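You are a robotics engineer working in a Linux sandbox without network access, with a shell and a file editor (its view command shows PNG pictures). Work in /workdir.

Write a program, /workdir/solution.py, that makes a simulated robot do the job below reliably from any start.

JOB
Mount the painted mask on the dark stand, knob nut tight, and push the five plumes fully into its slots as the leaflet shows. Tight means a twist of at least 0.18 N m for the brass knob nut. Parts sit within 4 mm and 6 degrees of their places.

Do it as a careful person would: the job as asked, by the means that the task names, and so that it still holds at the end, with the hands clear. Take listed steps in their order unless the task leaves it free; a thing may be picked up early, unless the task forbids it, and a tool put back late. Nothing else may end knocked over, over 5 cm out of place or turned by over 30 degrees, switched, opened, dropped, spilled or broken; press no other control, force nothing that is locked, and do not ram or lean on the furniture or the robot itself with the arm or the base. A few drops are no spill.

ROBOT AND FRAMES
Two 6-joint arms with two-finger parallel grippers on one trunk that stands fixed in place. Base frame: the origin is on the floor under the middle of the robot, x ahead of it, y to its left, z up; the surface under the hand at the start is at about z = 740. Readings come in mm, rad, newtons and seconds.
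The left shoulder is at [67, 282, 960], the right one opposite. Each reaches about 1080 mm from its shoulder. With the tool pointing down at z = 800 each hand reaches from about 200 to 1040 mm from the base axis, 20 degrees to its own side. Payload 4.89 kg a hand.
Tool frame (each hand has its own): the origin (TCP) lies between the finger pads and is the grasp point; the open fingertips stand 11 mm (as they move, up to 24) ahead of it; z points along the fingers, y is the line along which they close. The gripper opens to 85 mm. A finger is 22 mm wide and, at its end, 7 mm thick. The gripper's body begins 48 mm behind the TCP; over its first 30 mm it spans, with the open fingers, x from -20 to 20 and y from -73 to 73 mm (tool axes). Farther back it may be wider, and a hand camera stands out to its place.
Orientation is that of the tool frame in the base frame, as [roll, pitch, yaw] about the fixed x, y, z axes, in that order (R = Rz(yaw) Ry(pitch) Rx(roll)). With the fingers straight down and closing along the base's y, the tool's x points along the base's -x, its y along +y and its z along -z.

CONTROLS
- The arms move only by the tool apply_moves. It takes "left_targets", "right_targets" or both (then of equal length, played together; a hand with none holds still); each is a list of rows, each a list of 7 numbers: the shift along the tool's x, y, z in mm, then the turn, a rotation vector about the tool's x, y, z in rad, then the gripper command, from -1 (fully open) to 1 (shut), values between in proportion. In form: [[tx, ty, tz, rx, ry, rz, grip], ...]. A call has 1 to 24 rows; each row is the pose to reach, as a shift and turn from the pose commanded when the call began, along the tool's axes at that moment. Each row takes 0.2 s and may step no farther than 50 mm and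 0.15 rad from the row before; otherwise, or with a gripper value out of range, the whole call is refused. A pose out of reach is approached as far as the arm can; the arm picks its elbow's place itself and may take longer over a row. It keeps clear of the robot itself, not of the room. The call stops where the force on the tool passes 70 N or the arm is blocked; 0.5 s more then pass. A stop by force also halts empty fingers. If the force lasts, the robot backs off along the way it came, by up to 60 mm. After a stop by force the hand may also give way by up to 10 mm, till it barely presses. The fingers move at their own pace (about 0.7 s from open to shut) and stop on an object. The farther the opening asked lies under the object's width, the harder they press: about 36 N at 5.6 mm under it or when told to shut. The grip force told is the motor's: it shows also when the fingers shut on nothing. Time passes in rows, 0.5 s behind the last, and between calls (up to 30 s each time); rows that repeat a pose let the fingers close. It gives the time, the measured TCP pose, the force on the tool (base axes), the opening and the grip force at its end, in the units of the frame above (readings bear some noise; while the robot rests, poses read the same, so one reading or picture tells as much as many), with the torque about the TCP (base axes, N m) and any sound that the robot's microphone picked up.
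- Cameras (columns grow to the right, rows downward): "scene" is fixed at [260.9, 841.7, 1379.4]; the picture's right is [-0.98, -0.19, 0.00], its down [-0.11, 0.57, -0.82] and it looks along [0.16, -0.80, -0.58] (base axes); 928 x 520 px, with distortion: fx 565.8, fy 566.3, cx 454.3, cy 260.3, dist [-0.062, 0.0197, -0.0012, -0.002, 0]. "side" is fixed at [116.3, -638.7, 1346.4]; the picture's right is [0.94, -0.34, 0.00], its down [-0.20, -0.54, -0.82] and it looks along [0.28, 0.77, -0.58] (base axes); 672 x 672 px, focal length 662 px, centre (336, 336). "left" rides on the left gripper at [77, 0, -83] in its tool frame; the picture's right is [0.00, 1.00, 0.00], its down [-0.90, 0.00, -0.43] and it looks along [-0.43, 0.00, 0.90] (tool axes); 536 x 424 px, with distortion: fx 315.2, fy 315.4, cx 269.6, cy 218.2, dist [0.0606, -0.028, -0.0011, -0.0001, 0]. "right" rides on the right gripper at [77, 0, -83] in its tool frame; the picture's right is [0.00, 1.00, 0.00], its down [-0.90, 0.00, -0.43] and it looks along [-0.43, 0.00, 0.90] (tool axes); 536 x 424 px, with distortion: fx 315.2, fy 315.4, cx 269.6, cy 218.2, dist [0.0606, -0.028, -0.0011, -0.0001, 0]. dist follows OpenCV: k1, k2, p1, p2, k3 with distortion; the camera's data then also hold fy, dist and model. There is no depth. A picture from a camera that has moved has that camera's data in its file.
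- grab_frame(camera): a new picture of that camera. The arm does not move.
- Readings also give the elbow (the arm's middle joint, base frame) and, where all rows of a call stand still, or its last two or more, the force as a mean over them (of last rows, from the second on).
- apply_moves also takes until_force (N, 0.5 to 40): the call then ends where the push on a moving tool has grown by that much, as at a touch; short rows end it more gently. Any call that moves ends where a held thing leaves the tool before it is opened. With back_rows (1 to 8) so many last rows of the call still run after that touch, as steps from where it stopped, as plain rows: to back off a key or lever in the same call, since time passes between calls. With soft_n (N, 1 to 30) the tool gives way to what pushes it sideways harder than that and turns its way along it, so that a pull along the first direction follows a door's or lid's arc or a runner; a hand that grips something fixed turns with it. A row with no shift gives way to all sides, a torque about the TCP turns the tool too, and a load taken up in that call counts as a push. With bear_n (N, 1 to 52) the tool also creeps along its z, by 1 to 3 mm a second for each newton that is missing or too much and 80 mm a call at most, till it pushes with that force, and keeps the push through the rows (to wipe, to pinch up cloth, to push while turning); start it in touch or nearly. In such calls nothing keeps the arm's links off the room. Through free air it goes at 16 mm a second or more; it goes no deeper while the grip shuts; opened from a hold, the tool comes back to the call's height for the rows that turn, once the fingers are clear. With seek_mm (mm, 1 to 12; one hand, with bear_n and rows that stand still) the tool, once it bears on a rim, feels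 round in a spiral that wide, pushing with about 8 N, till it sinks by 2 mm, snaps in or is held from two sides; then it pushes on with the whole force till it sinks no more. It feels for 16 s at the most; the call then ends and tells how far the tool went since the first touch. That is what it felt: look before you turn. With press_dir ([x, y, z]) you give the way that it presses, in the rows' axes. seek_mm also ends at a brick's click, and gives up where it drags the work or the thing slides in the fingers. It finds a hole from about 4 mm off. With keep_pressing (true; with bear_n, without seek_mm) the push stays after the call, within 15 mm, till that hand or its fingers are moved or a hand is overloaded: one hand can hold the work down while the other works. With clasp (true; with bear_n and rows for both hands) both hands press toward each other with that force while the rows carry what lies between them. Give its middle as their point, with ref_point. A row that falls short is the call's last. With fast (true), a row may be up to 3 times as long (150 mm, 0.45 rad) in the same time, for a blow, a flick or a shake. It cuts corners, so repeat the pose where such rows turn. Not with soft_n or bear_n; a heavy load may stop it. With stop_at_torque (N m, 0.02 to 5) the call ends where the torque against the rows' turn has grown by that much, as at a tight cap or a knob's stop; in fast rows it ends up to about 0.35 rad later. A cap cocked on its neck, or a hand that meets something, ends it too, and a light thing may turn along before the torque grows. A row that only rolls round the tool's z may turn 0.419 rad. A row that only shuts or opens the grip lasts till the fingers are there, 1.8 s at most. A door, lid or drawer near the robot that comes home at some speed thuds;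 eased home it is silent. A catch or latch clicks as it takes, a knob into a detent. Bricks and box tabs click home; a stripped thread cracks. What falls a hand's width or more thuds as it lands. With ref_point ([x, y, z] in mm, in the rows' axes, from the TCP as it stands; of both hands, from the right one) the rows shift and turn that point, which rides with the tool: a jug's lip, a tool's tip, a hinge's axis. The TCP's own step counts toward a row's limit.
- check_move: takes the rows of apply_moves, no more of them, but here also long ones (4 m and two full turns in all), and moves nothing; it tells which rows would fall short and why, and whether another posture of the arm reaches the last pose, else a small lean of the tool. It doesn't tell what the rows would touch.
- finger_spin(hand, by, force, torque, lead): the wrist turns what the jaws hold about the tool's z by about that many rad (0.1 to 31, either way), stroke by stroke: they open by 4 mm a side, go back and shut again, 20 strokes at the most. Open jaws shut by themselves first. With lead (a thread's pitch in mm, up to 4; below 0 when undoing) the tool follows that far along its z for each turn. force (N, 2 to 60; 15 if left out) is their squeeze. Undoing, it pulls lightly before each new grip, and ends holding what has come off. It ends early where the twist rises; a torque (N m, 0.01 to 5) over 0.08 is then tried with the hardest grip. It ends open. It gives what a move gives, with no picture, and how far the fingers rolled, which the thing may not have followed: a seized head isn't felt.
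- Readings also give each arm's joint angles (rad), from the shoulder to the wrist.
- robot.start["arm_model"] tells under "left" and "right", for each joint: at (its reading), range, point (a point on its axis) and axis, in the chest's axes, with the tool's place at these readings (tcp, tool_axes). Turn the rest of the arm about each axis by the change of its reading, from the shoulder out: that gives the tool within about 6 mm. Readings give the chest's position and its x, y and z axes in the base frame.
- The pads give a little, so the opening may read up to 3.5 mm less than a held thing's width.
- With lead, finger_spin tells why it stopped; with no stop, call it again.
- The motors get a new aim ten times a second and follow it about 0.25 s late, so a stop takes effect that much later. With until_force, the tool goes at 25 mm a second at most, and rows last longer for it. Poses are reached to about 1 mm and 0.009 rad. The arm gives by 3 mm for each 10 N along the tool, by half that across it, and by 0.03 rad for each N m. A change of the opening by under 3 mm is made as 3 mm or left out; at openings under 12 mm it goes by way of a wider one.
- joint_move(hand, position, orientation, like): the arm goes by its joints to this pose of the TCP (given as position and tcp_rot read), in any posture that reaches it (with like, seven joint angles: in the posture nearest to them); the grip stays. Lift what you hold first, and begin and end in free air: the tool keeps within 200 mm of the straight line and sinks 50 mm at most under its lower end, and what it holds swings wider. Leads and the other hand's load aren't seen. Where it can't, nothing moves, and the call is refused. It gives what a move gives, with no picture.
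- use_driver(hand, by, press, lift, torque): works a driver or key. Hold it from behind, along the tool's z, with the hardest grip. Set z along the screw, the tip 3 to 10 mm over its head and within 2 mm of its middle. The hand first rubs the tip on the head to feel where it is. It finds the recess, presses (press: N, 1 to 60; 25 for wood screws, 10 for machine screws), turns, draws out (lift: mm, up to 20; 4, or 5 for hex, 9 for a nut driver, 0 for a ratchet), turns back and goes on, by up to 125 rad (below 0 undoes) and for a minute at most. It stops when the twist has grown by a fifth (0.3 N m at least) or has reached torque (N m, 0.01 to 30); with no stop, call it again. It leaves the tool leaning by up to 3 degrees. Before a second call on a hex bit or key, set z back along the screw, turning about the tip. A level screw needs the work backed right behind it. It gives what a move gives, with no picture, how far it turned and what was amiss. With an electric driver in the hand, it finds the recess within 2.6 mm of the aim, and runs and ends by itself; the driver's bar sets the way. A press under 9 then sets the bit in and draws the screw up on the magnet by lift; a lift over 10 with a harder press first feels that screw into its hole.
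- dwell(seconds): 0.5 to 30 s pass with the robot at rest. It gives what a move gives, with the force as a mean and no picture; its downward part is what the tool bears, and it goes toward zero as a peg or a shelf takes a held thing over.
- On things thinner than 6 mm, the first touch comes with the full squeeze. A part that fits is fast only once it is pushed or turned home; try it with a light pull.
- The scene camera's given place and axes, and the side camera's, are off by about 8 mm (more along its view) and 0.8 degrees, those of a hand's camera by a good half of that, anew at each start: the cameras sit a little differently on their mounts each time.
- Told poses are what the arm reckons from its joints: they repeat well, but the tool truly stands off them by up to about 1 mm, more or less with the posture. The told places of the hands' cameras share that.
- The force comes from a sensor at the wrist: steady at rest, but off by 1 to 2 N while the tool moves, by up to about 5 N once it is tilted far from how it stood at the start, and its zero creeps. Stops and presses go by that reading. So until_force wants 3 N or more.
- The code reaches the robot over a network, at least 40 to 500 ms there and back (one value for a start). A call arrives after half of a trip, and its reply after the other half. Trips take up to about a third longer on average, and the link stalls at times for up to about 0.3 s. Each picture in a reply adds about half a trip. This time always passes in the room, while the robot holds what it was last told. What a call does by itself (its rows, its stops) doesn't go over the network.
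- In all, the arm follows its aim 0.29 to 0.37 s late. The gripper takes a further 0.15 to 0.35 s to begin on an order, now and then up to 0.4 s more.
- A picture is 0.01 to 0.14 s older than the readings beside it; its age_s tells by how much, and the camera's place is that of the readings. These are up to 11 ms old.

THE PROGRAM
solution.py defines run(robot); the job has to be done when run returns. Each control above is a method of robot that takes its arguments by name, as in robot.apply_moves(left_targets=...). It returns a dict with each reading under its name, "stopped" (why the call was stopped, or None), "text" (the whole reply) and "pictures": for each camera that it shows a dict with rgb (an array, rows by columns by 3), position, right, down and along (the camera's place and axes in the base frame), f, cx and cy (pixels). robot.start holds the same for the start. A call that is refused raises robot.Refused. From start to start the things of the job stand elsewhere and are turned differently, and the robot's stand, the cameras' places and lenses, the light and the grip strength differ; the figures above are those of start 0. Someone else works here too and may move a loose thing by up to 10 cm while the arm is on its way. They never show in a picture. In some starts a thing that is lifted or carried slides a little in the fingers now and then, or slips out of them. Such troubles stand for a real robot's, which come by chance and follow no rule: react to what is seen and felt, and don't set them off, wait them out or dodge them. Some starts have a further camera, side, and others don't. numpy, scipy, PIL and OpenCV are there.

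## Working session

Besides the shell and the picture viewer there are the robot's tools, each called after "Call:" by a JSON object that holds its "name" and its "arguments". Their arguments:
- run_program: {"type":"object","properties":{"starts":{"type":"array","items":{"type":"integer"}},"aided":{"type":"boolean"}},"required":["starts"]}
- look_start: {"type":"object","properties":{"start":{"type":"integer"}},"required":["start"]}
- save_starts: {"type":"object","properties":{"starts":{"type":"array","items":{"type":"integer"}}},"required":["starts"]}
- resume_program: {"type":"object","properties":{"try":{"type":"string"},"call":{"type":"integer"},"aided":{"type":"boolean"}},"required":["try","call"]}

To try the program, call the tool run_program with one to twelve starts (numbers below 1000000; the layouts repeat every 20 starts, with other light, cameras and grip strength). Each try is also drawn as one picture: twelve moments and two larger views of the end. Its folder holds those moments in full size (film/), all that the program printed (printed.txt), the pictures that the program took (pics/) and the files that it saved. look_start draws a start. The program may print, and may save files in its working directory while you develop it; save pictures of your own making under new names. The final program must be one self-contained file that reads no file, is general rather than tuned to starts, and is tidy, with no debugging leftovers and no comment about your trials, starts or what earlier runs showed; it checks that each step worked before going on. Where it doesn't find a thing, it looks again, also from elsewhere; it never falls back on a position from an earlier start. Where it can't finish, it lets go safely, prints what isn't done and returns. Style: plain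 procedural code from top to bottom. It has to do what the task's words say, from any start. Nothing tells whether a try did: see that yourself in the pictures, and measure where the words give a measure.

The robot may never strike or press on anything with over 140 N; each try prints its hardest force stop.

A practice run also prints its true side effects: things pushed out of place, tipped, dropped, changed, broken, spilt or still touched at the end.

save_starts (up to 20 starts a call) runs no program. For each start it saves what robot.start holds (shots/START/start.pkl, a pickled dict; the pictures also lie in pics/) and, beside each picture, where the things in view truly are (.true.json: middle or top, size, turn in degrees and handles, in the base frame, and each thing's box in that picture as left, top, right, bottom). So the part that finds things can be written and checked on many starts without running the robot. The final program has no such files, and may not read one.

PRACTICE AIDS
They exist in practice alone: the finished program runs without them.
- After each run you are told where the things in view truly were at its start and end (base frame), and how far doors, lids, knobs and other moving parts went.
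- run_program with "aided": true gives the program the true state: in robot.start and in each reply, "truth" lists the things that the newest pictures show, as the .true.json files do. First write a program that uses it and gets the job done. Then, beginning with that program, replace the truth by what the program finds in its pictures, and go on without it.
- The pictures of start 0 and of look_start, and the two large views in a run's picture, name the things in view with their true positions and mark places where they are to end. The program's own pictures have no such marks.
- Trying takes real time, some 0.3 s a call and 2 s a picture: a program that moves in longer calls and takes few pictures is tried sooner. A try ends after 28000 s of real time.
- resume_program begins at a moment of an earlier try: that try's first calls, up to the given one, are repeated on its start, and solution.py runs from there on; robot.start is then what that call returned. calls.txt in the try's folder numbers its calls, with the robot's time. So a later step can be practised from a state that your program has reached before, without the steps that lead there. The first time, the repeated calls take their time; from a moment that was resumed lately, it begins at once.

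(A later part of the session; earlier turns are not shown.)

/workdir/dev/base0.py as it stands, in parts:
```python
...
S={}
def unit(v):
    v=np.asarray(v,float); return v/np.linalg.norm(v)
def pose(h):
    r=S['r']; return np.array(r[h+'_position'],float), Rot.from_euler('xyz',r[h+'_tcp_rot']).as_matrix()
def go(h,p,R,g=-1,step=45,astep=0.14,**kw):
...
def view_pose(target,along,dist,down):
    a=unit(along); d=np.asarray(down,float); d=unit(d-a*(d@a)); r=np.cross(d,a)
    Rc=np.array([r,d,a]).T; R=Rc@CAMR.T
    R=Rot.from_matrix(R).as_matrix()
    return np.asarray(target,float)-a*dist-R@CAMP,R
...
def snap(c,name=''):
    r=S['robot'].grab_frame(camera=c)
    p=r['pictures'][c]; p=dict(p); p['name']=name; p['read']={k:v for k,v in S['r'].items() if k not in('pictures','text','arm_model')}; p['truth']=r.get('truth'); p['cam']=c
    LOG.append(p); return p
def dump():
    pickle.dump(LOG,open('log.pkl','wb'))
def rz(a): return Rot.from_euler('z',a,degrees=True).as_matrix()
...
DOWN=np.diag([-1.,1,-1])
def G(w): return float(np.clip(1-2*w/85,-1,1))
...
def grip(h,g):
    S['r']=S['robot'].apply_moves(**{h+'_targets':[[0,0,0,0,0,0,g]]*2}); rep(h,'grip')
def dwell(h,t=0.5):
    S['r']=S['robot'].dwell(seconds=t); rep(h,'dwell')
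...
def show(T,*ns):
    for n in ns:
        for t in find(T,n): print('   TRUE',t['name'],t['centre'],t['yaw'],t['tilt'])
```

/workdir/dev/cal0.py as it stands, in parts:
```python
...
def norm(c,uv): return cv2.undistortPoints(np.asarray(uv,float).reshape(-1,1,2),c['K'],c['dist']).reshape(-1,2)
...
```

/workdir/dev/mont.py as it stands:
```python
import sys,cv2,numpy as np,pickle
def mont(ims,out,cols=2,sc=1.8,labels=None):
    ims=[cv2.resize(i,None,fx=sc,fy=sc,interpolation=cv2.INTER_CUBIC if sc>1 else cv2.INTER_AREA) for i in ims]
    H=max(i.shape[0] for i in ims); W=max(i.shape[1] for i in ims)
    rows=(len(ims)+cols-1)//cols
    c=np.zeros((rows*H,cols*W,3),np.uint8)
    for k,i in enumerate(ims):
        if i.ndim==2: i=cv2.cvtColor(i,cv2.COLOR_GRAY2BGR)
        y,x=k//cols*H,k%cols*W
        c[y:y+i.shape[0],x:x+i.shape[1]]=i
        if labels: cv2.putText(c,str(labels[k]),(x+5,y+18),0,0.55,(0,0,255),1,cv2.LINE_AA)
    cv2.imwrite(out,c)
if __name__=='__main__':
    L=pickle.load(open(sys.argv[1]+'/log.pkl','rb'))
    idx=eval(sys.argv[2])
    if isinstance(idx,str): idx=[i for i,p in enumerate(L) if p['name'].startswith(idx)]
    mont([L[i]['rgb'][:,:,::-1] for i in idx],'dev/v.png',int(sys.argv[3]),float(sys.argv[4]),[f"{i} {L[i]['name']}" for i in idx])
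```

Call:
{"name": "run_program", "arguments": {"starts": [0,20,4,10,12,13], "aided": true}}

```text
start 0: the program ran to its end; ended at 38 s after 30 calls; force stops 0; side effects: none; picture: runs/005_start0/film.png
truly, at the start (base frame, mm): dark mask stand middle [439.0, 160.0, 821.0], turned -90.0 degrees; painted festival mask middle [402.0, 395.0, 818.0], turned -90.0 degrees; yellow plume middle [291.0, 66.0, 754.0], turned -4.0 degrees; pink plume middle [308.0, -277.0, 744.0], turned 93.0 degrees; purple plume middle [339.0, 63.0, 753.0], turned -84.0 degrees; pink plume middle [326.0, 141.0, 753.0], turned -123.0 degrees; yellow plume middle [343.0, -134.0, 754.0], turned -3.0 degrees; brass knob nut middle [359.0, 261.0, 758.0], turned -2.0 degrees; plume holder middle [395.0, -95.0, 762.0], turned -90.0 degrees; plume leaflet middle [727.0, 164.0, 873.0], turned -92.0 degrees; pale mask rest middle [417.0, 395.0, 801.0], turned -90.0 degrees; plume project board middle [404.0, 160.0, 744.0], turned -90.0 degrees
truly, at the end (base frame, mm): dark mask stand middle [440.0, 161.0, 821.0], turned -90.0 degrees; painted festival mask middle [409.0, 160.0, 849.0], turned -90.0 degrees; yellow plume middle [291.0, 66.0, 754.0], turned -4.0 degrees; pink plume middle [308.0, -277.0, 744.0], turned 93.0 degrees; purple plume middle [339.0, 63.0, 753.0], turned -84.0 degrees; pink plume middle [326.0, 141.0, 753.0], turned -123.0 degrees; yellow plume middle [343.0, -134.0, 754.0], turned -3.0 degrees; brass knob nut middle [359.0, 261.0, 758.0], turned -2.0 degrees; plume project board middle [404.0, 160.0, 744.0], turned -90.0 degrees; pale mask rest middle [417.0, 395.0, 801.0], turned -90.0 degrees; plume holder middle [395.0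, -95.0, 762.0], turned -90.0 degrees; plume leaflet middle [727.0, 164.0, 873.0], turned -92.0 degrees
go left [433. 395. 950.] err [ 0.1  0.  -0.1] 0.0054 None [] t 13.8
lift p [433.1, 395.0, 949.9] F [0.1, 0.3, -0.8] T [-0.03, 0.01, -0.01] w 26.1 gf 35.7 | None | []
   TRUE painted festival mask [402.0, 395.0, 914.0] -90.0 2
go left [ 433.  395. 1000.] err [0.  0.  0.3] 0.0062 None [] t 16.0
lift p [433.0, 395.0, 1000.3] F [0.0, 0.1, -0.8] T [-0.02, 0.0, -0.02] w 26.1 gf 35.5 | None | []
   TRUE painted festival mask [401.0, 395.0, 964.0] -90.0 1
go left [ 439.  160. 1000.] err [ 0.5 -0.4  0.1] 0.0036 None [] t 18.4
carry p [439.5, 159.6, 1000.1] F [0.1, 0.5, -0.3] T [-0.07, 0.01, 0.0] w 26.1 gf 35.7 | None | []
go left [439. 160. 930.] err [0.  0.3 0. ] 0.0044 None [] t 19.6
   TRUE painted festival mask [408.0, 160.0, 894.0] -90.0 1
   TRUE dark mask stand [439.0, 160.0, 821.0] -90.0 0
go left [439. 160. 875.] err [ 0.2  0.4 10.7] 0.0058 stopped in row 2 (left hand): the force on the tool changed by as much as was asked; the commanded pose now lies on the row's line, as far along as the tool got [] t 22.7
down p [439.2, 160.4, 885.7] F [-0.2, 0.2, 0.5] T [-0.06, -0.02, 0.01] w 26.1 gf 36.3 | stopped in row 2 (left hand): the force on the tool changed by as much as was asked; the commanded pose now lies on the row's line, as far along as the tool got | ["stopped in row 2 (left hand): the force on the tool changed by as much as was asked; the commanded pose now lies on the row's line, as far along as the tool got"]
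   TRUE painted festival mask [408.0, 161.0, 850.0] -90.0 1
   TRUE dark mask stand [439.0, 160.0, 821.0] -90.0 0
grip p [439.2, 160.4, 885.7] F [-0.1, 0.4, 0.3] T [-0.06, 0.0, 0.01] w 44.7 gf 0.0 | None | []
go left [439. 160. 980.] err [-0.2  0.4  0.3] 0.0023 None [] t 26.1
   TRUE painted festival mask [408.0, 161.0, 849.0] -90.0 2
   TRUE dark mask stand [439.0, 160.0, 821.0] -90.0 0
   TRUE brass knob nut [359.0, 261.0, 758.0] -2.0 0
go left [359. 261. 980.] err [ 0.1 -0.3 -1.1] 0.006 None [] t 27.9
go left [359. 261. 900.] err [0.7 0.5 0.4] 0.0079 None [] t 29.1
go left [359. 261. 775.] err [ 0.3  0.2 24.7] 0.0007 stopped in row 3 (left hand): the force on the tool changed by as much as was asked; the commanded pose now lies on the row's line, as far along as the tool got [] t 34.2
grip p [359.2, 261.3, 800.1] F [-0.2, 0.0, -0.2] T [0.0, -0.01, -0.01] w 0.0 gf 29.0 | None | []
go left [359. 261. 980.] err [-0.7  0.   0. ] 0.0021 None [] t 37.6
nut p [358.3, 261.0, 980.0] F [0.2, 0.1, -0.4] T [-0.02, 0.06, -0.02] w 0.0 gf 29.4 | None | []

start 20: the program ran to its end; ended at 39 s after 30 calls; force stops 0; side effects: none; picture: runs/005_start20/film.png
truly, at the start (base frame, mm): dark mask stand middle [439.0, 160.0, 821.0], turned -90.0 degrees; painted festival mask middle [402.0, 395.0, 818.0], turned -90.0 degrees; yellow plume middle [291.0, 66.0, 754.0], turned -4.0 degrees; pink plume middle [308.0, -277.0, 744.0], turned 93.0 degrees; purple plume middle [339.0, 63.0, 753.0], turned -84.0 degrees; pink plume middle [326.0, 141.0, 753.0], turned -123.0 degrees; yellow plume middle [343.0, -134.0, 754.0], turned -3.0 degrees; brass knob nut middle [359.0, 261.0, 758.0], turned -2.0 degrees; plume holder middle [395.0, -95.0, 762.0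], turned -90.0 degrees; plume leaflet middle [727.0, 164.0, 873.0], turned -92.0 degrees; pale mask rest middle [417.0, 395.0, 801.0], turned -90.0 degrees
truly, at the end (base frame, mm): dark mask stand middle [439.0, 160.0, 821.0], turned -90.0 degrees; painted festival mask middle [408.0, 159.0, 851.0], turned -90.0 degrees; yellow plume middle [291.0, 66.0, 754.0], turned -4.0 degrees; pink plume middle [308.0, -277.0, 744.0], turned 93.0 degrees; purple plume middle [339.0, 63.0, 753.0], turned -84.0 degrees; pink plume middle [326.0, 141.0, 753.0], turned -123.0 degrees; yellow plume middle [343.0, -134.0, 754.0], turned -3.0 degrees; brass knob nut middle [359.0, 261.0, 758.0], turned -2.0 degrees; plume project board middle [404.0, 160.0, 744.0], turned -90.0 degrees; pale mask rest middle [417.0, 395.0, 801.0], turned -90.0 degrees; plume holder middle [395.0, -95.0, 762.0], turned -90.0 degrees; plume leaflet middle [727.0, 164.0, 873.0], turned -92.0 degrees
3
go left [433. 395. 950.] err [-0.4 -0.1 -0.1] 0.0007 None [] t 14.6
lift p [432.6, 394.9, 949.9] F [0.2, -0.3, -0.9] T [0.04, 0.01, 0.01] w 25.9 gf 38.5 | None | []
   TRUE painted festival mask [402.0, 395.0, 912.0] -90.0 3
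go left [ 433.  395. 1000.] err [0.  0.1 0.6] 0.0007 None [] t 16.8
lift p [433.0, 395.1, 1000.6] F [0.2, 0.7, -1.3] T [-0.1, 0.01, 0.01] w 25.9 gf 38.0 | None | []
   TRUE painted festival mask [402.0, 395.0, 963.0] -90.0 3
go left [ 439.  160. 1000.] err [-0.5 -0.4 -2. ] 0.0007 None [] t 19.4
carry p [438.5, 159.6, 998.0] F [0.3, 0.6, -0.5] T [-0.1, 0.03, 0.01] w 25.9 gf 38.9 | None | []
go left [439. 160. 930.] err [-0.6  0.3  1. ] 0.0044 None [] t 20.6
   TRUE painted festival mask [408.0, 161.0, 893.0] -90.0 3
   TRUE dark mask stand [439.0, 160.0, 821.0] -90.0 0
go left [439. 160. 875.] err [ 0.   0.4 13.1] 0.0041 stopped in row 2 (left hand): the force on the tool changed by as much as was asked; the commanded pose now lies on the row's line, as far along as the tool got [] t 23.6
down p [439.0, 160.4, 888.1] F [0.8, -0.2, 0.0] T [-0.03, 0.09, 0.07] w 25.9 gf 39.4 | stopped in row 2 (left hand): the force on the tool changed by as much as was asked; the commanded pose now lies on the row's line, as far along as the tool got | ["stopped in row 2 (left hand): the force on the tool changed by as much as was asked; the commanded pose now lies on the row's line, as far along as the tool got"]
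   TRUE painted festival mask [408.0, 161.0, 851.0] -90.0 3
   TRUE dark mask stand [439.0, 160.0, 821.0] -90.0 0
grip p [439.1, 160.4, 889.0] F [0.3, -0.1, 0.0] T [0.02, 0.02, 0.0] w 44.8 gf 0.0 | None | []
go left [439. 160. 980.] err [ 0.   0.3 -0.3] 0.0074 None [] t 27.1
   TRUE painted festival mask [408.0, 160.0, 851.0] -90.0 3
   TRUE dark mask stand [439.0, 160.0, 821.0] -90.0 0
   TRUE brass knob nut [359.0, 261.0, 758.0] -2.0 0
go left [359. 261. 980.] err [ 0.3 -0.7 -0.4] 0.0058 None [] t 29.1
go left [359. 261. 900.] err [-0.6  0.6  0.7] 0.0062 None [] t 30.3
go left [359. 261. 775.] err [ 0.3  0.  26.8] 0.0077 stopped in row 3 (left hand): the force on the tool changed by as much as was asked; the commanded pose now lies on the row's line, as far along as the tool got [] t 35.4
grip p [359.3, 260.9, 802.2] F [0.2, 0.1, 0.7] T [-0.03, 0.02, -0.01] w 0.0 gf 31.5 | None | []
go left [359. 261. 980.] err [-0.2  0.2 -0.5] 0.003 None [] t 38.8
nut p [358.8, 261.2, 979.5] F [0.6, -0.2, -0.7] T [0.03, 0.08, 0.0] w 0.0 gf 31.9 | None | []

start 4: the program ran to its end; ended at 242 s after 40 calls; force stops 0; side effects: none; picture: runs/005_start4/film.png
truly, at the start (base frame, mm): dark mask stand middle [484.0, 185.0, 821.0], turned -88.0 degrees; painted festival mask middle [438.0, 419.0, 818.0], turned -88.0 degrees; yellow plume middle [345.0, 156.0, 754.0], turned -6.0 degrees; pink plume middle [397.0, 77.0, 753.0], turned -74.0 degrees; purple plume middle [320.0, 54.0, 753.0], turned -122.0 degrees; pink plume middle [345.0, 137.0, 754.0], turned -75.0 degrees; yellow plume middle [403.0, -271.0, 745.0], turned 30.0 degrees; brass knob nut middle [315.0, 320.0, 758.0], turned 148.0 degrees; pale mask rest middle [454.0, 419.0, 801.0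], turned -88.0 degrees; plume holder middle [448.0, -71.0, 762.0], turned -88.0 degrees; plume project board middle [449.0, 184.0, 744.0], turned -88.0 degrees; plume leaflet middle [765.0, 96.0, 873.0], turned -88.0 degrees
truly, at the end (base frame, mm): dark mask stand middle [482.0, 183.0, 821.0], turned -116.0 degrees; painted festival mask middle [453.0, 197.0, 850.0], turned -117.0 degrees; yellow plume middle [345.0, 156.0, 754.0], turned -6.0 degrees; pink plume middle [397.0, 77.0, 753.0], turned -74.0 degrees; purple plume middle [320.0, 54.0, 753.0], turned -122.0 degrees; pink plume middle [345.0, 137.0, 754.0], turned -75.0 degrees; yellow plume middle [403.0, -271.0, 745.0], turned 30.0 degrees; brass knob nut middle [482.0, 183.0, 890.0], turned 115.0 degrees; plume project board middle [449.0, 184.0, 744.0], turned -88.0 degrees; pale mask rest middle [454.0, 419.0, 801.0], turned -88.0 degrees; plume holder middle [448.0, -71.0, 762.0], turned -88.0 degrees; plume leaflet middle [765.0, 96.0, 873.0], turned -88.0 degrees
t 26.8
   TRUE painted festival mask [455.0, 184.0, 859.0] -88.0 11
   TRUE dark mask stand [484.0, 185.0, 821.0] -88.0 0
   TRUE brass knob nut [315.0, 320.0, 758.0] 148.0 0
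go left [315. 320. 980.] err [0.1 0.  1. ] 0.0017 None [] t 29.3
go left [315. 320. 900.] err [-1.   0.3  0.2] 0.008 None [] t 30.6
go left [315. 320. 775.] err [0.5 0.4 0.3] 0.003 None [] t 36.5
grip p [315.6, 320.4, 775.5] F [0.1, 0.2, 0.2] T [-0.02, 0.0, 0.01] w 27.9 gf 43.7 | None | []
go left [315. 320. 980.] err [0.1 0.2 0. ] 0.0089 None [] t 40.1
nut p [315.1, 320.2, 980.0] F [-0.1, 0.1, -0.9] T [-0.03, -0.01, 0.0] w 27.9 gf 43.6 | None | []
go left [484. 185. 980.] err [ 0.8  0.1 -1.1] 0.0026 None [] t 42.1
go left [484. 185. 930.] err [-0.3  0.3 -0.2] 0.0026 None [] t 43.3
   TRUE brass knob nut [483.0, 185.0, 913.0] 148.0 0
   TRUE dark mask stand [484.0, 185.0, 821.0] -88.0 0
go left [484. 185. 905.] err [-0.3  0.4  8.5] 0.0026 stopped in row 1 (left hand): the force on the tool changed by as much as was asked; the commanded pose now lies on the row's line, as far along as the tool got [] t 45.6
down p [483.7, 185.4, 913.5] F [-1.3, 0.3, 0.8] T [-0.01, -0.14, 0.01] w 27.9 gf 43.2 | stopped in row 1 (left hand): the force on the tool changed by as much as was asked; the commanded pose now lies on the row's line, as far along as the tool got | ["stopped in row 1 (left hand): the force on the tool changed by as much as was asked; the commanded pose now lies on the row's line, as far along as the tool got"]
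spin p [483.1, 185.8, 912.2] F [0.1, 0.0, -0.3] T [0.01, 0.01, -0.01] w 42.0 gf 0.0 | None | ['fingers rolled: 18.5', 'strokes: 7']
[3.124, 0.003, 0.345] 110.8
   TRUE brass knob nut [483.0, 185.0, 893.0] 170.0 0
   TRUE dark mask stand [483.0, 185.0, 821.0] -88.0 0
   TRUE painted festival mask [452.0, 184.0, 849.0] -88.0 3
spin p [481.8, 185.0, 910.4] F [0.1, 0.0, -0.5] T [0.01, 0.02, -0.02] w 42.0 gf 0.0 | None | ['fingers rolled: 15.708', 'strokes: 6']
[3.128, 0.002, 0.342] 176.6
   TRUE brass knob nut [482.0, 184.0, 891.0] -10.0 0
   TRUE dark mask stand [482.0, 184.0, 821.0] -90.0 0
   TRUE painted festival mask [451.0, 184.0, 850.0] -90.0 1
spin p [482.6, 184.7, 908.8] F [-0.1, -0.5, -0.3] T [0.08, -0.01, -0.01] w 42.0 gf 0.1 | None | ['fingers rolled: 9.425', 'strokes: 8']
[3.124, 0.009, 0.328] 241.1
   TRUE brass knob nut [482.0, 183.0, 890.0] 115.0 0
   TRUE dark mask stand [482.0, 183.0, 821.0] -116.0 0
   TRUE painted festival mask [453.0, 197.0, 850.0] -117.0 0

start 10: the program ran to its end; ended at 36 s after 30 calls; force stops 0; side effects: none; picture: runs/005_start10/film.png
truly, at the start (base frame, mm): dark mask stand middle [472.0, 134.0, 821.0], turned -89.0 degrees; painted festival mask middle [430.0, 368.0, 818.0], turned -89.0 degrees; yellow plume middle [371.0, 118.0, 754.0], turned -46.0 degrees; pink plume middle [344.0, -59.0, 753.0], turned -21.0 degrees; purple plume middle [353.0, -162.0, 753.0], turned 153.0 degrees; pink plume middle [293.0, -43.0, 753.0], turned 9.0 degrees; yellow plume middle [485.0, -137.0, 754.0], turned 173.0 degrees; brass knob nut middle [342.0, 193.0, 758.0], turned -124.0 degrees; pale mask rest middle [446.0, 369.0, 801.0], turned -89.0 degrees; plume holder middle [432.0, -122.0, 762.0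], turned -89.0 degrees; plume leaflet middle [775.0, 140.0, 873.0], turned -75.0 degrees; plume project board middle [437.0, 134.0, 744.0], turned -89.0 degrees
truly, at the end (base frame, mm): dark mask stand middle [472.0, 134.0, 821.0], turned -89.0 degrees; painted festival mask middle [443.0, 134.0, 859.0], turned -89.0 degrees; yellow plume middle [371.0, 118.0, 754.0], turned -46.0 degrees; pink plume middle [344.0, -59.0, 753.0], turned -21.0 degrees; purple plume middle [353.0, -162.0, 753.0], turned 153.0 degrees; pink plume middle [293.0, -43.0, 753.0], turned 9.0 degrees; yellow plume middle [485.0, -137.0, 754.0], turned 173.0 degrees; brass knob nut middle [341.0, 193.0, 758.0], turned -123.0 degrees; plume project board middle [437.0, 134.0, 744.0], turned -89.0 degrees; pale mask rest middle [446.0, 368.0, 801.0], turned -89.0 degrees; plume holder middle [432.0, -122.0, 762.0], turned -89.0 degrees
| []
   TRUE painted festival mask [430.0, 367.0, 914.0] -89.0 1
go left [ 461.   368.5 1000. ] err [-0.4 -0.2 -0.2] 0.0064 None [] t 14.8
lift p [460.6, 368.3, 999.8] F [0.0, 0.0, -1.4] T [0.0, -0.02, 0.01] w 26.0 gf 35.0 | None | []
   TRUE painted festival mask [430.0, 368.0, 964.0] -89.0 2
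go left [ 472.  134. 1000.] err [-0.2 -0.1  0.1] 0.0024 None [] t 17.0
carry p [471.8, 133.9, 1000.1] F [0.0, 0.5, -0.7] T [-0.07, -0.04, 0.0] w 26.0 gf 35.0 | None | []
go left [472. 134. 930.] err [-0.1  0.3  0.1] 0.0024 None [] t 18.3
   TRUE painted festival mask [441.0, 133.0, 894.0] -89.0 1
   TRUE dark mask stand [472.0, 134.0, 821.0] -89.0 0
go left [472. 134. 875.] err [-0.1  0.2 25.6] 0.0032 stopped in row 2 (left hand): the force on the tool changed by as much as was asked; the commanded pose now lies on the row's line, as far along as the tool got [] t 20.6
down p [471.9, 134.2, 900.6] F [-0.7, -0.1, -0.5] T [-0.01, -0.02, 0.02] w 26.0 gf 35.1 | stopped in row 2 (left hand): the force on the tool changed by as much as was asked; the commanded pose now lies on the row's line, as far along as the tool got | ["stopped in row 2 (left hand): the force on the tool changed by as much as was asked; the commanded pose now lies on the row's line, as far along as the tool got"]
   TRUE painted festival mask [441.0, 133.0, 865.0] -89.0 1
   TRUE dark mask stand [472.0, 134.0, 821.0] -89.0 0
grip p [471.9, 134.2, 900.7] F [-0.2, 0.1, 0.2] T [-0.01, -0.03, 0.02] w 44.9 gf 0.1 | None | []
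go left [472. 134. 980.] err [ 0.2 -0.1  0.2] 0.0041 None [] t 23.9
   TRUE painted festival mask [443.0, 134.0, 859.0] -89.0 10
   TRUE dark mask stand [472.0, 134.0, 821.0] -89.0 0
   TRUE brass knob nut [342.0, 193.0, 758.0] -124.0 0
go left [342. 193. 980.] err [-0.4 -0.4  0. ] 0.0057 None [] t 25.8
go left [342. 193. 900.] err [-0.1  0.8  0.5] 0.0041 None [] t 26.9
go left [342. 193. 775.] err [ 0.2  0.1 -0.2] 0.0036 None [] t 32.6
grip p [342.1, 193.2, 774.9] F [-0.6, -0.2, 0.5] T [0.03, -0.03, 0.02] w 28.1 gf 34.6 | None | []
go left [342. 193. 980.] err [ 0.   0.2 -9.2] 0.007 stopped in row 5 (left hand): the held thing left the tool; the commanded pose is now the measured one [] t 36.0
nut p [342.0, 193.2, 970.8] F [0.2, 0.2, -0.6] T [-0.01, 0.03, 0.0] w 0.0 gf 24.8 | stopped in row 5 (left hand): the held thing left the tool; the commanded pose is now the measured one | ['stopped in row 5 (left hand): the held thing left the tool; the commanded pose is now the measured one']

start 12: the program ran to its end; ended at 237 s after 40 calls; force stops 0; side effects: none; picture: runs/005_start12/film.png
truly, at the start (base frame, mm): dark mask stand middle [534.0, 168.0, 821.0], turned -89.0 degrees; painted festival mask middle [495.0, 403.0, 818.0], turned -89.0 degrees; yellow plume middle [415.0, 217.0, 754.0], turned -23.0 degrees; pink plume middle [438.0, 117.0, 753.0], turned -136.0 degrees; purple plume middle [366.0, 128.0, 753.0], turned -148.0 degrees; pink plume middle [472.0, -341.0, 744.0], turned 3.0 degrees; yellow plume middle [385.0, 5.0, 754.0], turned -17.0 degrees; brass knob nut middle [350.0, 353.0, 758.0], turned -111.0 degrees; pale mask rest middle [511.0, 403.0, 801.0], turned -89.0 degrees; plume holder middle [491.0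, -87.0, 762.0], turned -89.0 degrees; plume project board middle [499.0, 168.0, 744.0], turned -89.0 degrees; plume leaflet middle [834.0, 94.0, 873.0], turned -94.0 degrees
truly, at the end (base frame, mm): dark mask stand middle [534.0, 168.0, 821.0], turned -92.0 degrees; painted festival mask middle [502.0, 169.0, 850.0], turned -93.0 degrees; yellow plume middle [415.0, 217.0, 754.0], turned -23.0 degrees; pink plume middle [438.0, 117.0, 753.0], turned -136.0 degrees; purple plume middle [366.0, 128.0, 753.0], turned -148.0 degrees; pink plume middle [472.0, -341.0, 744.0], turned 3.0 degrees; yellow plume middle [385.0, 5.0, 754.0], turned -17.0 degrees; brass knob nut middle [534.0, 168.0, 890.0], turned -100.0 degrees; plume project board middle [499.0, 168.0, 744.0], turned -89.0 degrees; pale mask rest middle [511.0, 403.0, 801.0], turned -89.0 degrees; plume holder middle [491.0, -87.0, 762.0], turned -89.0 degrees; plume leaflet middle [834.0, 94.0, 873.0], turned -94.0 degrees
.0 0
   TRUE brass knob nut [350.0, 353.0, 758.0] -111.0 0
go left [350. 353. 980.] err [ 0.3 -0.3 -0.7] 0.0055 None [] t 27.1
go left [350. 353. 900.] err [0.  0.2 0.8] 0.0047 None [] t 28.3
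go left [350. 353. 775.] err [0.2 0.5 0.3] 0.0064 None [] t 34.1
grip p [350.2, 353.6, 775.3] F [-0.2, 0.8, -0.6] T [-0.08, -0.02, -0.01] w 28.0 gf 21.2 | None | []
go left [350. 353. 980.] err [-1.3 -0.2 -0.5] 0.0026 None [] t 38.6
nut p [348.7, 352.8, 979.5] F [0.0, 0.2, -1.1] T [-0.03, 0.01, -0.03] w 28.0 gf 20.7 | None | []
go left [534. 168. 980.] err [ 0.6 -0.5 -0.4] 0.0026 None [] t 40.8
go left [534. 168. 930.] err [ 0.1 -0.1  0.5] 0.0043 None [] t 42.0
   TRUE brass knob nut [535.0, 168.0, 913.0] -115.0 0
   TRUE dark mask stand [534.0, 168.0, 821.0] -89.0 0
go left [534. 168. 905.] err [ 0.4  0.1 12.9] 0.0062 stopped in row 1 (left hand): the force on the tool changed by as much as was asked; the commanded pose now lies on the row's line, as far along as the tool got [] t 43.7
down p [534.4, 168.1, 917.9] F [0.2, 0.3, -1.0] T [-0.04, 0.03, 0.0] w 27.6 gf 21.1 | stopped in row 1 (left hand): the force on the tool changed by as much as was asked; the commanded pose now lies on the row's line, as far along as the tool got | ["stopped in row 1 (left hand): the force on the tool changed by as much as was asked; the commanded pose now lies on the row's line, as far along as the tool got"]
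spin p [534.1, 168.0, 916.0] F [-0.3, 0.3, 0.0] T [-0.05, -0.05, 0.01] w 42.4 gf 0.0 | None | ['fingers rolled: 18.5', 'strokes: 7']
[-3.135, -0.002, 0.354] 110.3
   TRUE brass knob nut [534.0, 168.0, 894.0] -96.0 0
   TRUE dark mask stand [534.0, 168.0, 821.0] -90.0 0
   TRUE painted festival mask [503.0, 168.0, 851.0] -90.0 3
spin p [533.9, 168.1, 914.6] F [0.1, 0.7, -0.7] T [-0.1, 0.02, 0.0] w 42.4 gf 0.0 | None | ['fingers rolled: 15.708', 'strokes: 6']
[3.137, -0.009, 0.354] 175.1
   TRUE brass knob nut [534.0, 168.0, 892.0] 84.0 0
   TRUE dark mask stand [534.0, 168.0, 821.0] -90.0 0
   TRUE painted festival mask [503.0, 168.0, 849.0] -90.0 3
spin p [533.5, 168.0, 912.6] F [0.0, 1.1, -0.7] T [-0.17, 0.02, 0.0] w 42.0 gf 0.1 | the twist at the wrist rose to the torque asked for | ['fingers rolled: 9.791', 'strokes: 6', 'stopped: the twist at the wrist rose to the torque asked for']
[3.138, 0.009, 3.052] 236.6
   TRUE brass knob nut [534.0, 168.0, 890.0] -100.0 0
   TRUE dark mask stand [534.0, 168.0, 821.0] -92.0 0
   TRUE painted festival mask [502.0, 169.0, 850.0] -93.0 0

start 13: the program ran to its end; ended at 32 s after 30 calls; force stops 0; side effects: none; picture: runs/005_start13/film.png
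truly, at the start (base frame, mm): dark mask stand middle [436.0, 213.0, 821.0], turned -91.0 degrees; painted festival mask middle [403.0, 449.0, 818.0], turned -91.0 degrees; yellow plume middle [291.0, 122.0, 754.0], turned 64.0 degrees; pink plume middle [326.0, -12.0, 753.0], turned -158.0 degrees; purple plume middle [432.0, 128.0, 753.0], turned -73.0 degrees; pink plume middle [497.0, -38.0, 753.0], turned -94.0 degrees; yellow plume middle [289.0, -75.0, 754.0], turned 157.0 degrees; brass knob nut middle [318.0, 377.0, 758.0], turned 10.0 degrees; pale mask rest middle [418.0, 449.0, 801.0], turned -91.0 degrees; plume leaflet middle [703.0, 68.0, 873.0], turned -85.0 degrees; plume holder middle [389.0, -41.0, 762.0], turned -91.0 degrees; plume project board middle [401.0, 214.0, 744.0], turned -91.0 degrees
truly, at the end (base frame, mm): dark mask stand middle [436.0, 213.0, 821.0], turned -91.0 degrees; painted festival mask middle [407.0, 214.0, 856.0], turned -91.0 degrees; yellow plume middle [291.0, 122.0, 754.0], turned 64.0 degrees; pink plume middle [326.0, -12.0, 753.0], turned -158.0 degrees; purple plume middle [432.0, 128.0, 753.0], turned -73.0 degrees; pink plume middle [497.0, -38.0, 753.0], turned -94.0 degrees; yellow plume middle [289.0, -75.0, 754.0], turned 157.0 degrees; brass knob nut middle [318.0, 377.0, 758.0], turned 10.0 degrees; pale mask rest middle [418.0, 449.0, 801.0], turned -91.0 degrees; plume project board middle [401.0, 214.0, 744.0], turned -91.0 degrees; plume leaflet middle [703.0, 68.0, 873.0], turned -85.0 degrees; plume holder middle [389.0, -41.0, 762.0], turned -91.0 degrees
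49.2, 899.7] F [0.2, 0.0, -0.9] T [0.0, -0.01, -0.01] w 26.0 gf 40.1 | None | []
   TRUE painted festival mask [403.0, 449.0, 863.0] -91.0 1
go left [434.  448.5 950. ] err [-1.4 -0.4  0.3] 0.0024 None [] t 11.8
lift p [432.6, 448.1, 950.3] F [0.0, 0.2, -0.6] T [-0.02, -0.04, 0.0] w 26.0 gf 39.5 | None | []
   TRUE painted festival mask [401.0, 448.0, 914.0] -91.0 1
go left [ 434.   448.5 1000. ] err [ 1.1  0.  -0.1] 0.0024 None [] t 13.6
lift p [435.1, 448.5, 999.9] F [-0.5, 0.0, -0.8] T [0.01, -0.1, 0.02] w 26.0 gf 39.7 | None | []
   TRUE painted festival mask [403.0, 449.0, 964.0] -91.0 1
go left [ 436.  213. 1000.] err [-2.  -0.2 -1. ] 0.0114 None [] t 15.7
carry p [434.0, 212.8, 999.0] F [-0.1, 0.4, -0.9] T [-0.07, -0.03, 0.0] w 26.0 gf 40.0 | None | []
go left [436. 213. 930.] err [-0.5 -0.1 -0.1] 0.0058 None [] t 16.7
   TRUE painted festival mask [404.0, 213.0, 894.0] -91.0 1
   TRUE dark mask stand [436.0, 213.0, 821.0] -91.0 0
go left [436. 213. 875.] err [ 0.2  0.6 25.2] 0.008 stopped in row 2 (left hand): the force on the tool changed by as much as was asked; the commanded pose now lies on the row's line, as far along as the tool got [] t 19.0
down p [436.2, 213.6, 900.2] F [-0.2, 0.8, -0.7] T [-0.04, -0.08, 0.0] w 26.0 gf 39.6 | stopped in row 2 (left hand): the force on the tool changed by as much as was asked; the commanded pose now lies on the row's line, as far along as the tool got | ["stopped in row 2 (left hand): the force on the tool changed by as much as was asked; the commanded pose now lies on the row's line, as far along as the tool got"]
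   TRUE painted festival mask [404.0, 214.0, 864.0] -91.0 1
   TRUE dark mask stand [436.0, 213.0, 821.0] -91.0 0
grip p [436.2, 213.6, 900.2] F [-0.4, 0.1, -0.2] T [-0.01, -0.06, 0.0] w 44.9 gf 0.1 | None | []
go left [436. 213. 980.] err [ 0.  -0.1  0.3] 0.0073 None [] t 21.8
   TRUE painted festival mask [407.0, 214.0, 856.0] -91.0 8
   TRUE dark mask stand [436.0, 213.0, 821.0] -91.0 0
   TRUE brass knob nut [318.0, 377.0, 758.0] 10.0 0
go left [318. 377. 980.] err [-0.9 -1.   0.1] 0.0075 None [] t 23.7
go left [318. 377. 900.] err [-0.4  0.8  0.7] 0.0096 None [] t 24.8
go left [318. 377. 775.] err [ 0.4  0.5 28.5] 0.0008 None [] t 29.3
grip p [318.4, 377.5, 803.5] F [0.0, 0.0, 0.0] T [0.0, -0.02, 0.01] w 0.0 gf 29.2 | None | []
go left [318. 377. 980.] err [-0.1 -0.5 -0.2] 0.0033 None [] t 32.4
nut p [317.9, 376.5, 979.8] F [-0.3, 0.1, -0.5] T [-0.02, -0.05, -0.01] w 0.0 gf 28.6 | None | []
```

```bash
cd /workdir && cat >> dev/base0.py <<'E'
import builtins
def print(*a):
    with open('out.txt','a') as f: builtins.print(*a,file=f)
E
cat dev/base0.py > solution.py; cat >> solution.py <<'E'
def fine(h,p,R,g):
    for i in range(5):
        go(h,p,R,g)
        if np.linalg.norm(pose(h)[0]-p)<0.4: break
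def run(robot):
    S['robot']=robot; S['r']=robot.start
    h='left'; at=lambda p,z:[p[0],p[1],z]
    p,R=pose(h); go(h,at(p,1000),R,G(42)); go(h,[400,200,1000],DOWN,-1)
    for nm,C,yaw,Ln,ang in (('purple',[366,128],-148,140,0),('pink',[438,117],-136,128,22),('yellow',[415,217],-23,114,44)):
        p,R=view_pose([*C,753],[0,0,-1],330,[1,0,0]); go(h,p,R); im=snap(h,'look')['rgb'].astype(float)
        l=np.array([np.sin(np.radians(yaw)),-np.cos(np.radians(yaw)),0]); w=np.cross([0,0,1],l)
        def sat(q):
            c=im[int(214+q[0]*315/330),int(268+q[1]*315/330)]; return c.max()-c.min()
        if sat(-30*l+11*w)+sat(-30*l-11*w)>sat(30*l+11*w)+sat(30*l-11*w): l=-l
        f=np.array([*C,755])+l*(-Ln/2+20+9)
        a=np.radians(40)
        z=-np.sin(a)*l+np.cos(a)*np.array([0,0,-1.]); x=-np.cos(a)*l+np.sin(a)*np.array([0,0,1.]); R=np.array([x,np.cross(z,x),z]).T
        tcp=f-[0,0,4.5]-R@[-11,0,24]
        go(h,at(tcp,1000),R,G(30)); go(h,at(tcp,830),R,G(30)); go(h,tcp,R,G(30),until_force=4); fine(h,tcp,R,G(30)); snap(h,'pre'); grip(h,1); snap(h,'held')
        p0,R0=pose(h)
        l3=unit(l+[0,0,-0.05]); Rp=np.array([np.cross([0,0,1],l),np.cross(l3,np.cross([0,0,1],l)),l3]).T  # width, normal(up), length
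        Rrel=R.T@Rp; prel=R0.T@(f-9*l3-p0); prel[1]=0
        go(h,at(tcp,1000),R,1); dwell(h)
        u=rz(-3)@[-1,0,0]; v=np.cross([0,0,1],u); ax=np.cos(np.radians(ang))*np.array([0,0,1.])-np.sin(np.radians(ang))*v
        mouth=np.array([533.7,168,840])+47*u+52*ax; Rs=np.array([np.cross(u,ax),u,ax]).T
        Rt=Rs@Rrel.T; home=mouth-Rt@prel
        go(h,[420,200,1020],DOWN,1)
        go(h,home+70*ax,Rt,1); fine(h,home+24*ax,Rt,1)
        if nm=='purple':
            p,R=view_pose(mouth,[0,1,-0.35],190,[0,0,1]); go('right',[500,-100,1050],DOWN); go('right',p,R)
        show(snap('right','above')['truth'],nm,'dark'); snap(h,'above')
        for d in list(range(20,2,-3))+[2,1,0,-1,-2,-3]:
            go(h,home+d*ax,Rt,1); r=S['r']; F=np.array(r[h+'_wrist_force']); print('   D',d,np.round((pose(h)[0]-home)@Rs,1),'F',np.round(F@Rs,1),r[h+'_width'],[x for x in r['text'].split('\n') if 'heard' in x])
            if F@ax>25: break
        show(snap('right','in')['truth'],nm,'dark','festival'); snap(h,'in')
        for d in (0,1,2,3,4,2,0,-1,-2):
            go(h,home+d*ax,Rt,1); r=S['r']; F=np.array(r[h+'_wrist_force']); print('   D',d,np.round((pose(h)[0]-home)@Rs,1),'F',np.round(F@Rs,1),r[h+'_width'],[x for x in r['text'].split('\n') if 'heard' in x])
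        grip(h,G(18)); p,R=pose(h); go(h,p+30*u+10*ax,R,G(18),step=10); go(h,p+80*u+[0,0,100],R,G(18))
        show(snap('right','after')['truth'],nm,'dark','festival')
    dump()
E
```

```text
(no output)
```

Call:
{"name": "resume_program", "arguments": {"try": "005_start12", "call": 39, "aided": true}}

```text
start 12: the program ran to its end; ended at 419 s after 154 calls; force stops 14, the hardest at 112 N; side effects: pl plume2 on the floor; picture: runs/006_start12/film.png
truly, at the start (base frame, mm): dark mask stand middle [534.0, 168.0, 821.0], turned -89.0 degrees; painted festival mask middle [495.0, 403.0, 818.0], turned -89.0 degrees; yellow plume middle [415.0, 217.0, 754.0], turned -23.0 degrees; pink plume middle [438.0, 117.0, 753.0], turned -136.0 degrees; purple plume middle [366.0, 128.0, 753.0], turned -148.0 degrees; pink plume middle [472.0, -341.0, 744.0], turned 3.0 degrees; yellow plume middle [385.0, 5.0, 754.0], turned -17.0 degrees; brass knob nut middle [350.0, 353.0, 758.0], turned -111.0 degrees; pale mask rest middle [511.0, 403.0, 801.0], turned -89.0 degrees; plume holder middle [491.0, -87.0, 762.0], turned -89.0 degrees; plume project board middle [499.0, 168.0, 744.0], turned -89.0 degrees; plume leaflet middle [834.0, 94.0, 873.0], turned -94.0 degrees
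truly, at the end (base frame, mm): dark mask stand middle [452.0, 195.0, 821.0], turned -112.0 degrees; painted festival mask middle [422.0, 207.0, 850.0], turned -112.0 degrees; yellow plume middle [427.0, 269.0, 754.0], turned -60.0 degrees; pink plume middle [412.0, 99.0, 753.0], turned -102.0 degrees; purple plume middle [-155.0, 232.0, 14.0], turned 3.0 degrees; pink plume middle [472.0, -341.0, 744.0], turned 3.0 degrees; yellow plume middle [385.0, 5.0, 754.0], turned -17.0 degrees; brass knob nut middle [452.0, 195.0, 890.0], turned -117.0 degrees; plume project board middle [499.0, 168.0, 744.0], turned -89.0 degrees; plume holder middle [491.0, -87.0, 762.0], turned -89.0 degrees; plume leaflet middle [834.0, 94.0, 873.0], turned -94.0 degrees; pale mask rest middle [511.0, 403.0, 801.0], turned -89.0 degrees
```

```bash
cd /workdir; grep -n -v "^go.*None" runs/006_start12/out.txt | cut -c1-190 | head -50;  python3 dev/mont.py runs/006_start12 "[0,1,2,3,4,5]" 3 1.0
```

```text
10:grip p [383.9, 99.3, 776.3] F [0.8, 1.1, -2.4] T [-0.4, -0.04, -0.07] w 12.8 gf 20.7 | None | []
12:dwell p [384.5, 99.4, 999.5] F [0.5, 0.3, -2.6] T [-0.3, -0.07, 0.0] w 12.8 gf 20.8 | None | []
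22:   TRUE purple plume [487.0, 171.0, 965.0] 87.0 0
23:   TRUE dark mask stand [534.0, 168.0, 821.0] -92.0 0
25:   D 20 [ 0.  -0.3 19.6] F [ 2.6 -0.7 -1.8] 12.8 []
27:   D 17 [-0.4 -0.6 17.6] F [ 1.2 -1.9  0.6] 12.8 []
29:   D 14 [-0.   0.6 14.8] F [ 1.4 -2.9  2.1] 12.8 []
31:   D 11 [-0.3 -0.1 11.1] F [ 0.7 -2.7  2.3] 12.8 []
33:   D 8 [-0.3  0.1  8.3] F [ 0.  -2.6  2.9] 13.2 []
35:   D 5 [-0.   0.2  4.6] F [ 0.1 -1.4  2.7] 12.8 []
37:   D 2 [-0.4  0.2  3.6] F [-1.2 -0.5  6.5] 12.8 []
39:   D 1 [-0.3  0.2  2.7] F [-1.   0.2 11.8] 13.2 []
41:   D 0 [-0.1  0.3  2.5] F [-1.  -0.2 18.7] 13.2 []
43:   D -1 [-0.   0.4  2.2] F [-1.4  2.2 25. ] 13.2 []
45:   D -2 [-0.   0.4  1.5] F [-1.8  2.2 34.7] 13.2 []
46:   TRUE purple plume [485.0, 171.0, 943.0] 87.0 1
47:   TRUE dark mask stand [533.0, 168.0, 821.0] -93.0 0
48:   TRUE painted festival mask [501.0, 169.0, 849.0] -94.0 1
50:   D 0 [0.1 0.3 0.5] F [-2.2  1.3 37.4] 13.2 []
52:   D 1 [0.2 0.1 0.5] F [ 1.2  2.8 37.2] 13.2 []
54:   D 2 [0.3 0.  0.5] F [ 0.6  2.7 32.9] 13.2 []
56:   D 3 [0.2 0.  0.5] F [ 0.8  3.  28. ] 13.2 []
58:   D 4 [ 0.3 -0.2  1. ] F [ 0.1  3.5 18. ] 13.2 []
60:   D 2 [ 0.3 -0.1  0.9] F [ 1.8  1.6 17.9] 13.2 []
62:   D 0 [ 0.2 -0.2  0.9] F [ 4.   3.1 17.8] 13.2 []
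64:   D -1 [ 0.2 -0.1  0.7] F [ 3.9  3.2 23. ] 13.2 []
66:   D -2 [ 0.1 -0.1  0.5] F [ 4.4  2.8 29.3] 13.2 []
67:grip p [465.8, 171.6, 908.8] F [0.4, 2.8, -1.0] T [-0.32, -0.24, -0.29] w 17.6 gf 0.1 | None | []
70:   TRUE purple plume [487.0, 171.0, 944.0] 86.0 1
71:   TRUE dark mask stand [533.0, 169.0, 821.0] -92.0 0
72:   TRUE painted festival mask [501.0, 170.0, 850.0] -93.0 0
74:go left [ 457.5   96.9 1000. ] err [ 4.2  9.9 -8.1] 2.0266 stopped in row 5 (left hand): the force on the tool passed its limit at 78 N (the readings are from after the stop) (hand on the
75:go left [457.5  96.9 830. ] err [ 6.2  9.8 99.9] 0.9215 stopped in row 10 (left hand): the force on the tool passed its limit at 98 N (the readings are from after the stop) (hand on the o
76:go left [457.5  96.9 776. ] err [  6.   10.2 155.9] 0.921 stopped in row 1 (left hand): the force on the tool changed by as much as was asked; the commanded pose now lies on the row's lin
77:go left [457.5  96.9 776. ] err [  8.7  10.9 153.4] 0.7931 stopped in row 3 (left hand): the force on the tool passed its limit at 83 N (the readings are from after the stop); the command
78:go left [457.5  96.9 776. ] err [ 10.3  11.9 151.7] 0.6855 stopped in row 3 (left hand): the force on the tool passed its limit at 93 N (the readings are from after the stop) (hand on the
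79:go left [457.5  96.9 776. ] err [ 11.3  11.6 151.8] 0.6065 stopped in row 3 (left hand): the force on the tool passed its limit at 85 N (the readings are from after the stop); the command
80:go left [457.5  96.9 776. ] err [ 12.   11.3 151.8] 0.5433 stopped in row 3 (left hand): the force on the tool passed its limit at 88 N (the readings are from after the stop); the command
81:go left [457.5  96.9 776. ] err [ 12.3  10.6 151.7] 0.491 stopped in row 3 (left hand): the force on the tool passed its limit at 84 N (the readings are from after the stop) (hand on the 
82:grip p [467.7, 106.1, 928.4] F [-6.7, -4.4, 4.0] T [0.3, 0.13, -0.21] w 15.2 gf 14.2 | None | ['stops so far: 7, the hardest at 98 N']
83:go left [ 457.5   96.9 1000. ] err [  0.8   1.9 -36.6] 0.0511 stopped in row 4 (left hand): the force on the tool passed its limit at 74 N (the readings are from after the stop) (hand on 
84:dwell p [459.7, 99.6, 963.1] F [3.7, 3.2, -2.1] T [-0.37, 0.05, -0.14] w 22.0 gf 1.5 | None | ['stops so far: 8, the hardest at 98 N']
92:   TRUE pink plume [412.0, 99.0, 753.0] -102.0 93
93:   TRUE pink plume [472.0, -341.0, 744.0] 3.0 93
94:   TRUE dark mask stand [448.0, 184.0, 822.0] -125.0 1
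96:   D 20 [ -8.9 -18.6  70.5] F [ 2.8 -0.4 -0.8] 0.0 []
98:   D 17 [ -8.9 -18.6  70.5] F [ 2.9 -0.3 -0.7] 0.0 []
100:   D 14 [ -8.9 -18.6  70.5] F [ 3.  -0.1 -0.7] 0.0 []
102:   D 11 [ -8.9 -18.6  70.5] F [ 3.1 -0.4 -1. ] 0.0 []
104:   D 8 [ -8.9 -18.6  70.5] F [ 3.2 -0.1 -0.5] 0.0 []
```

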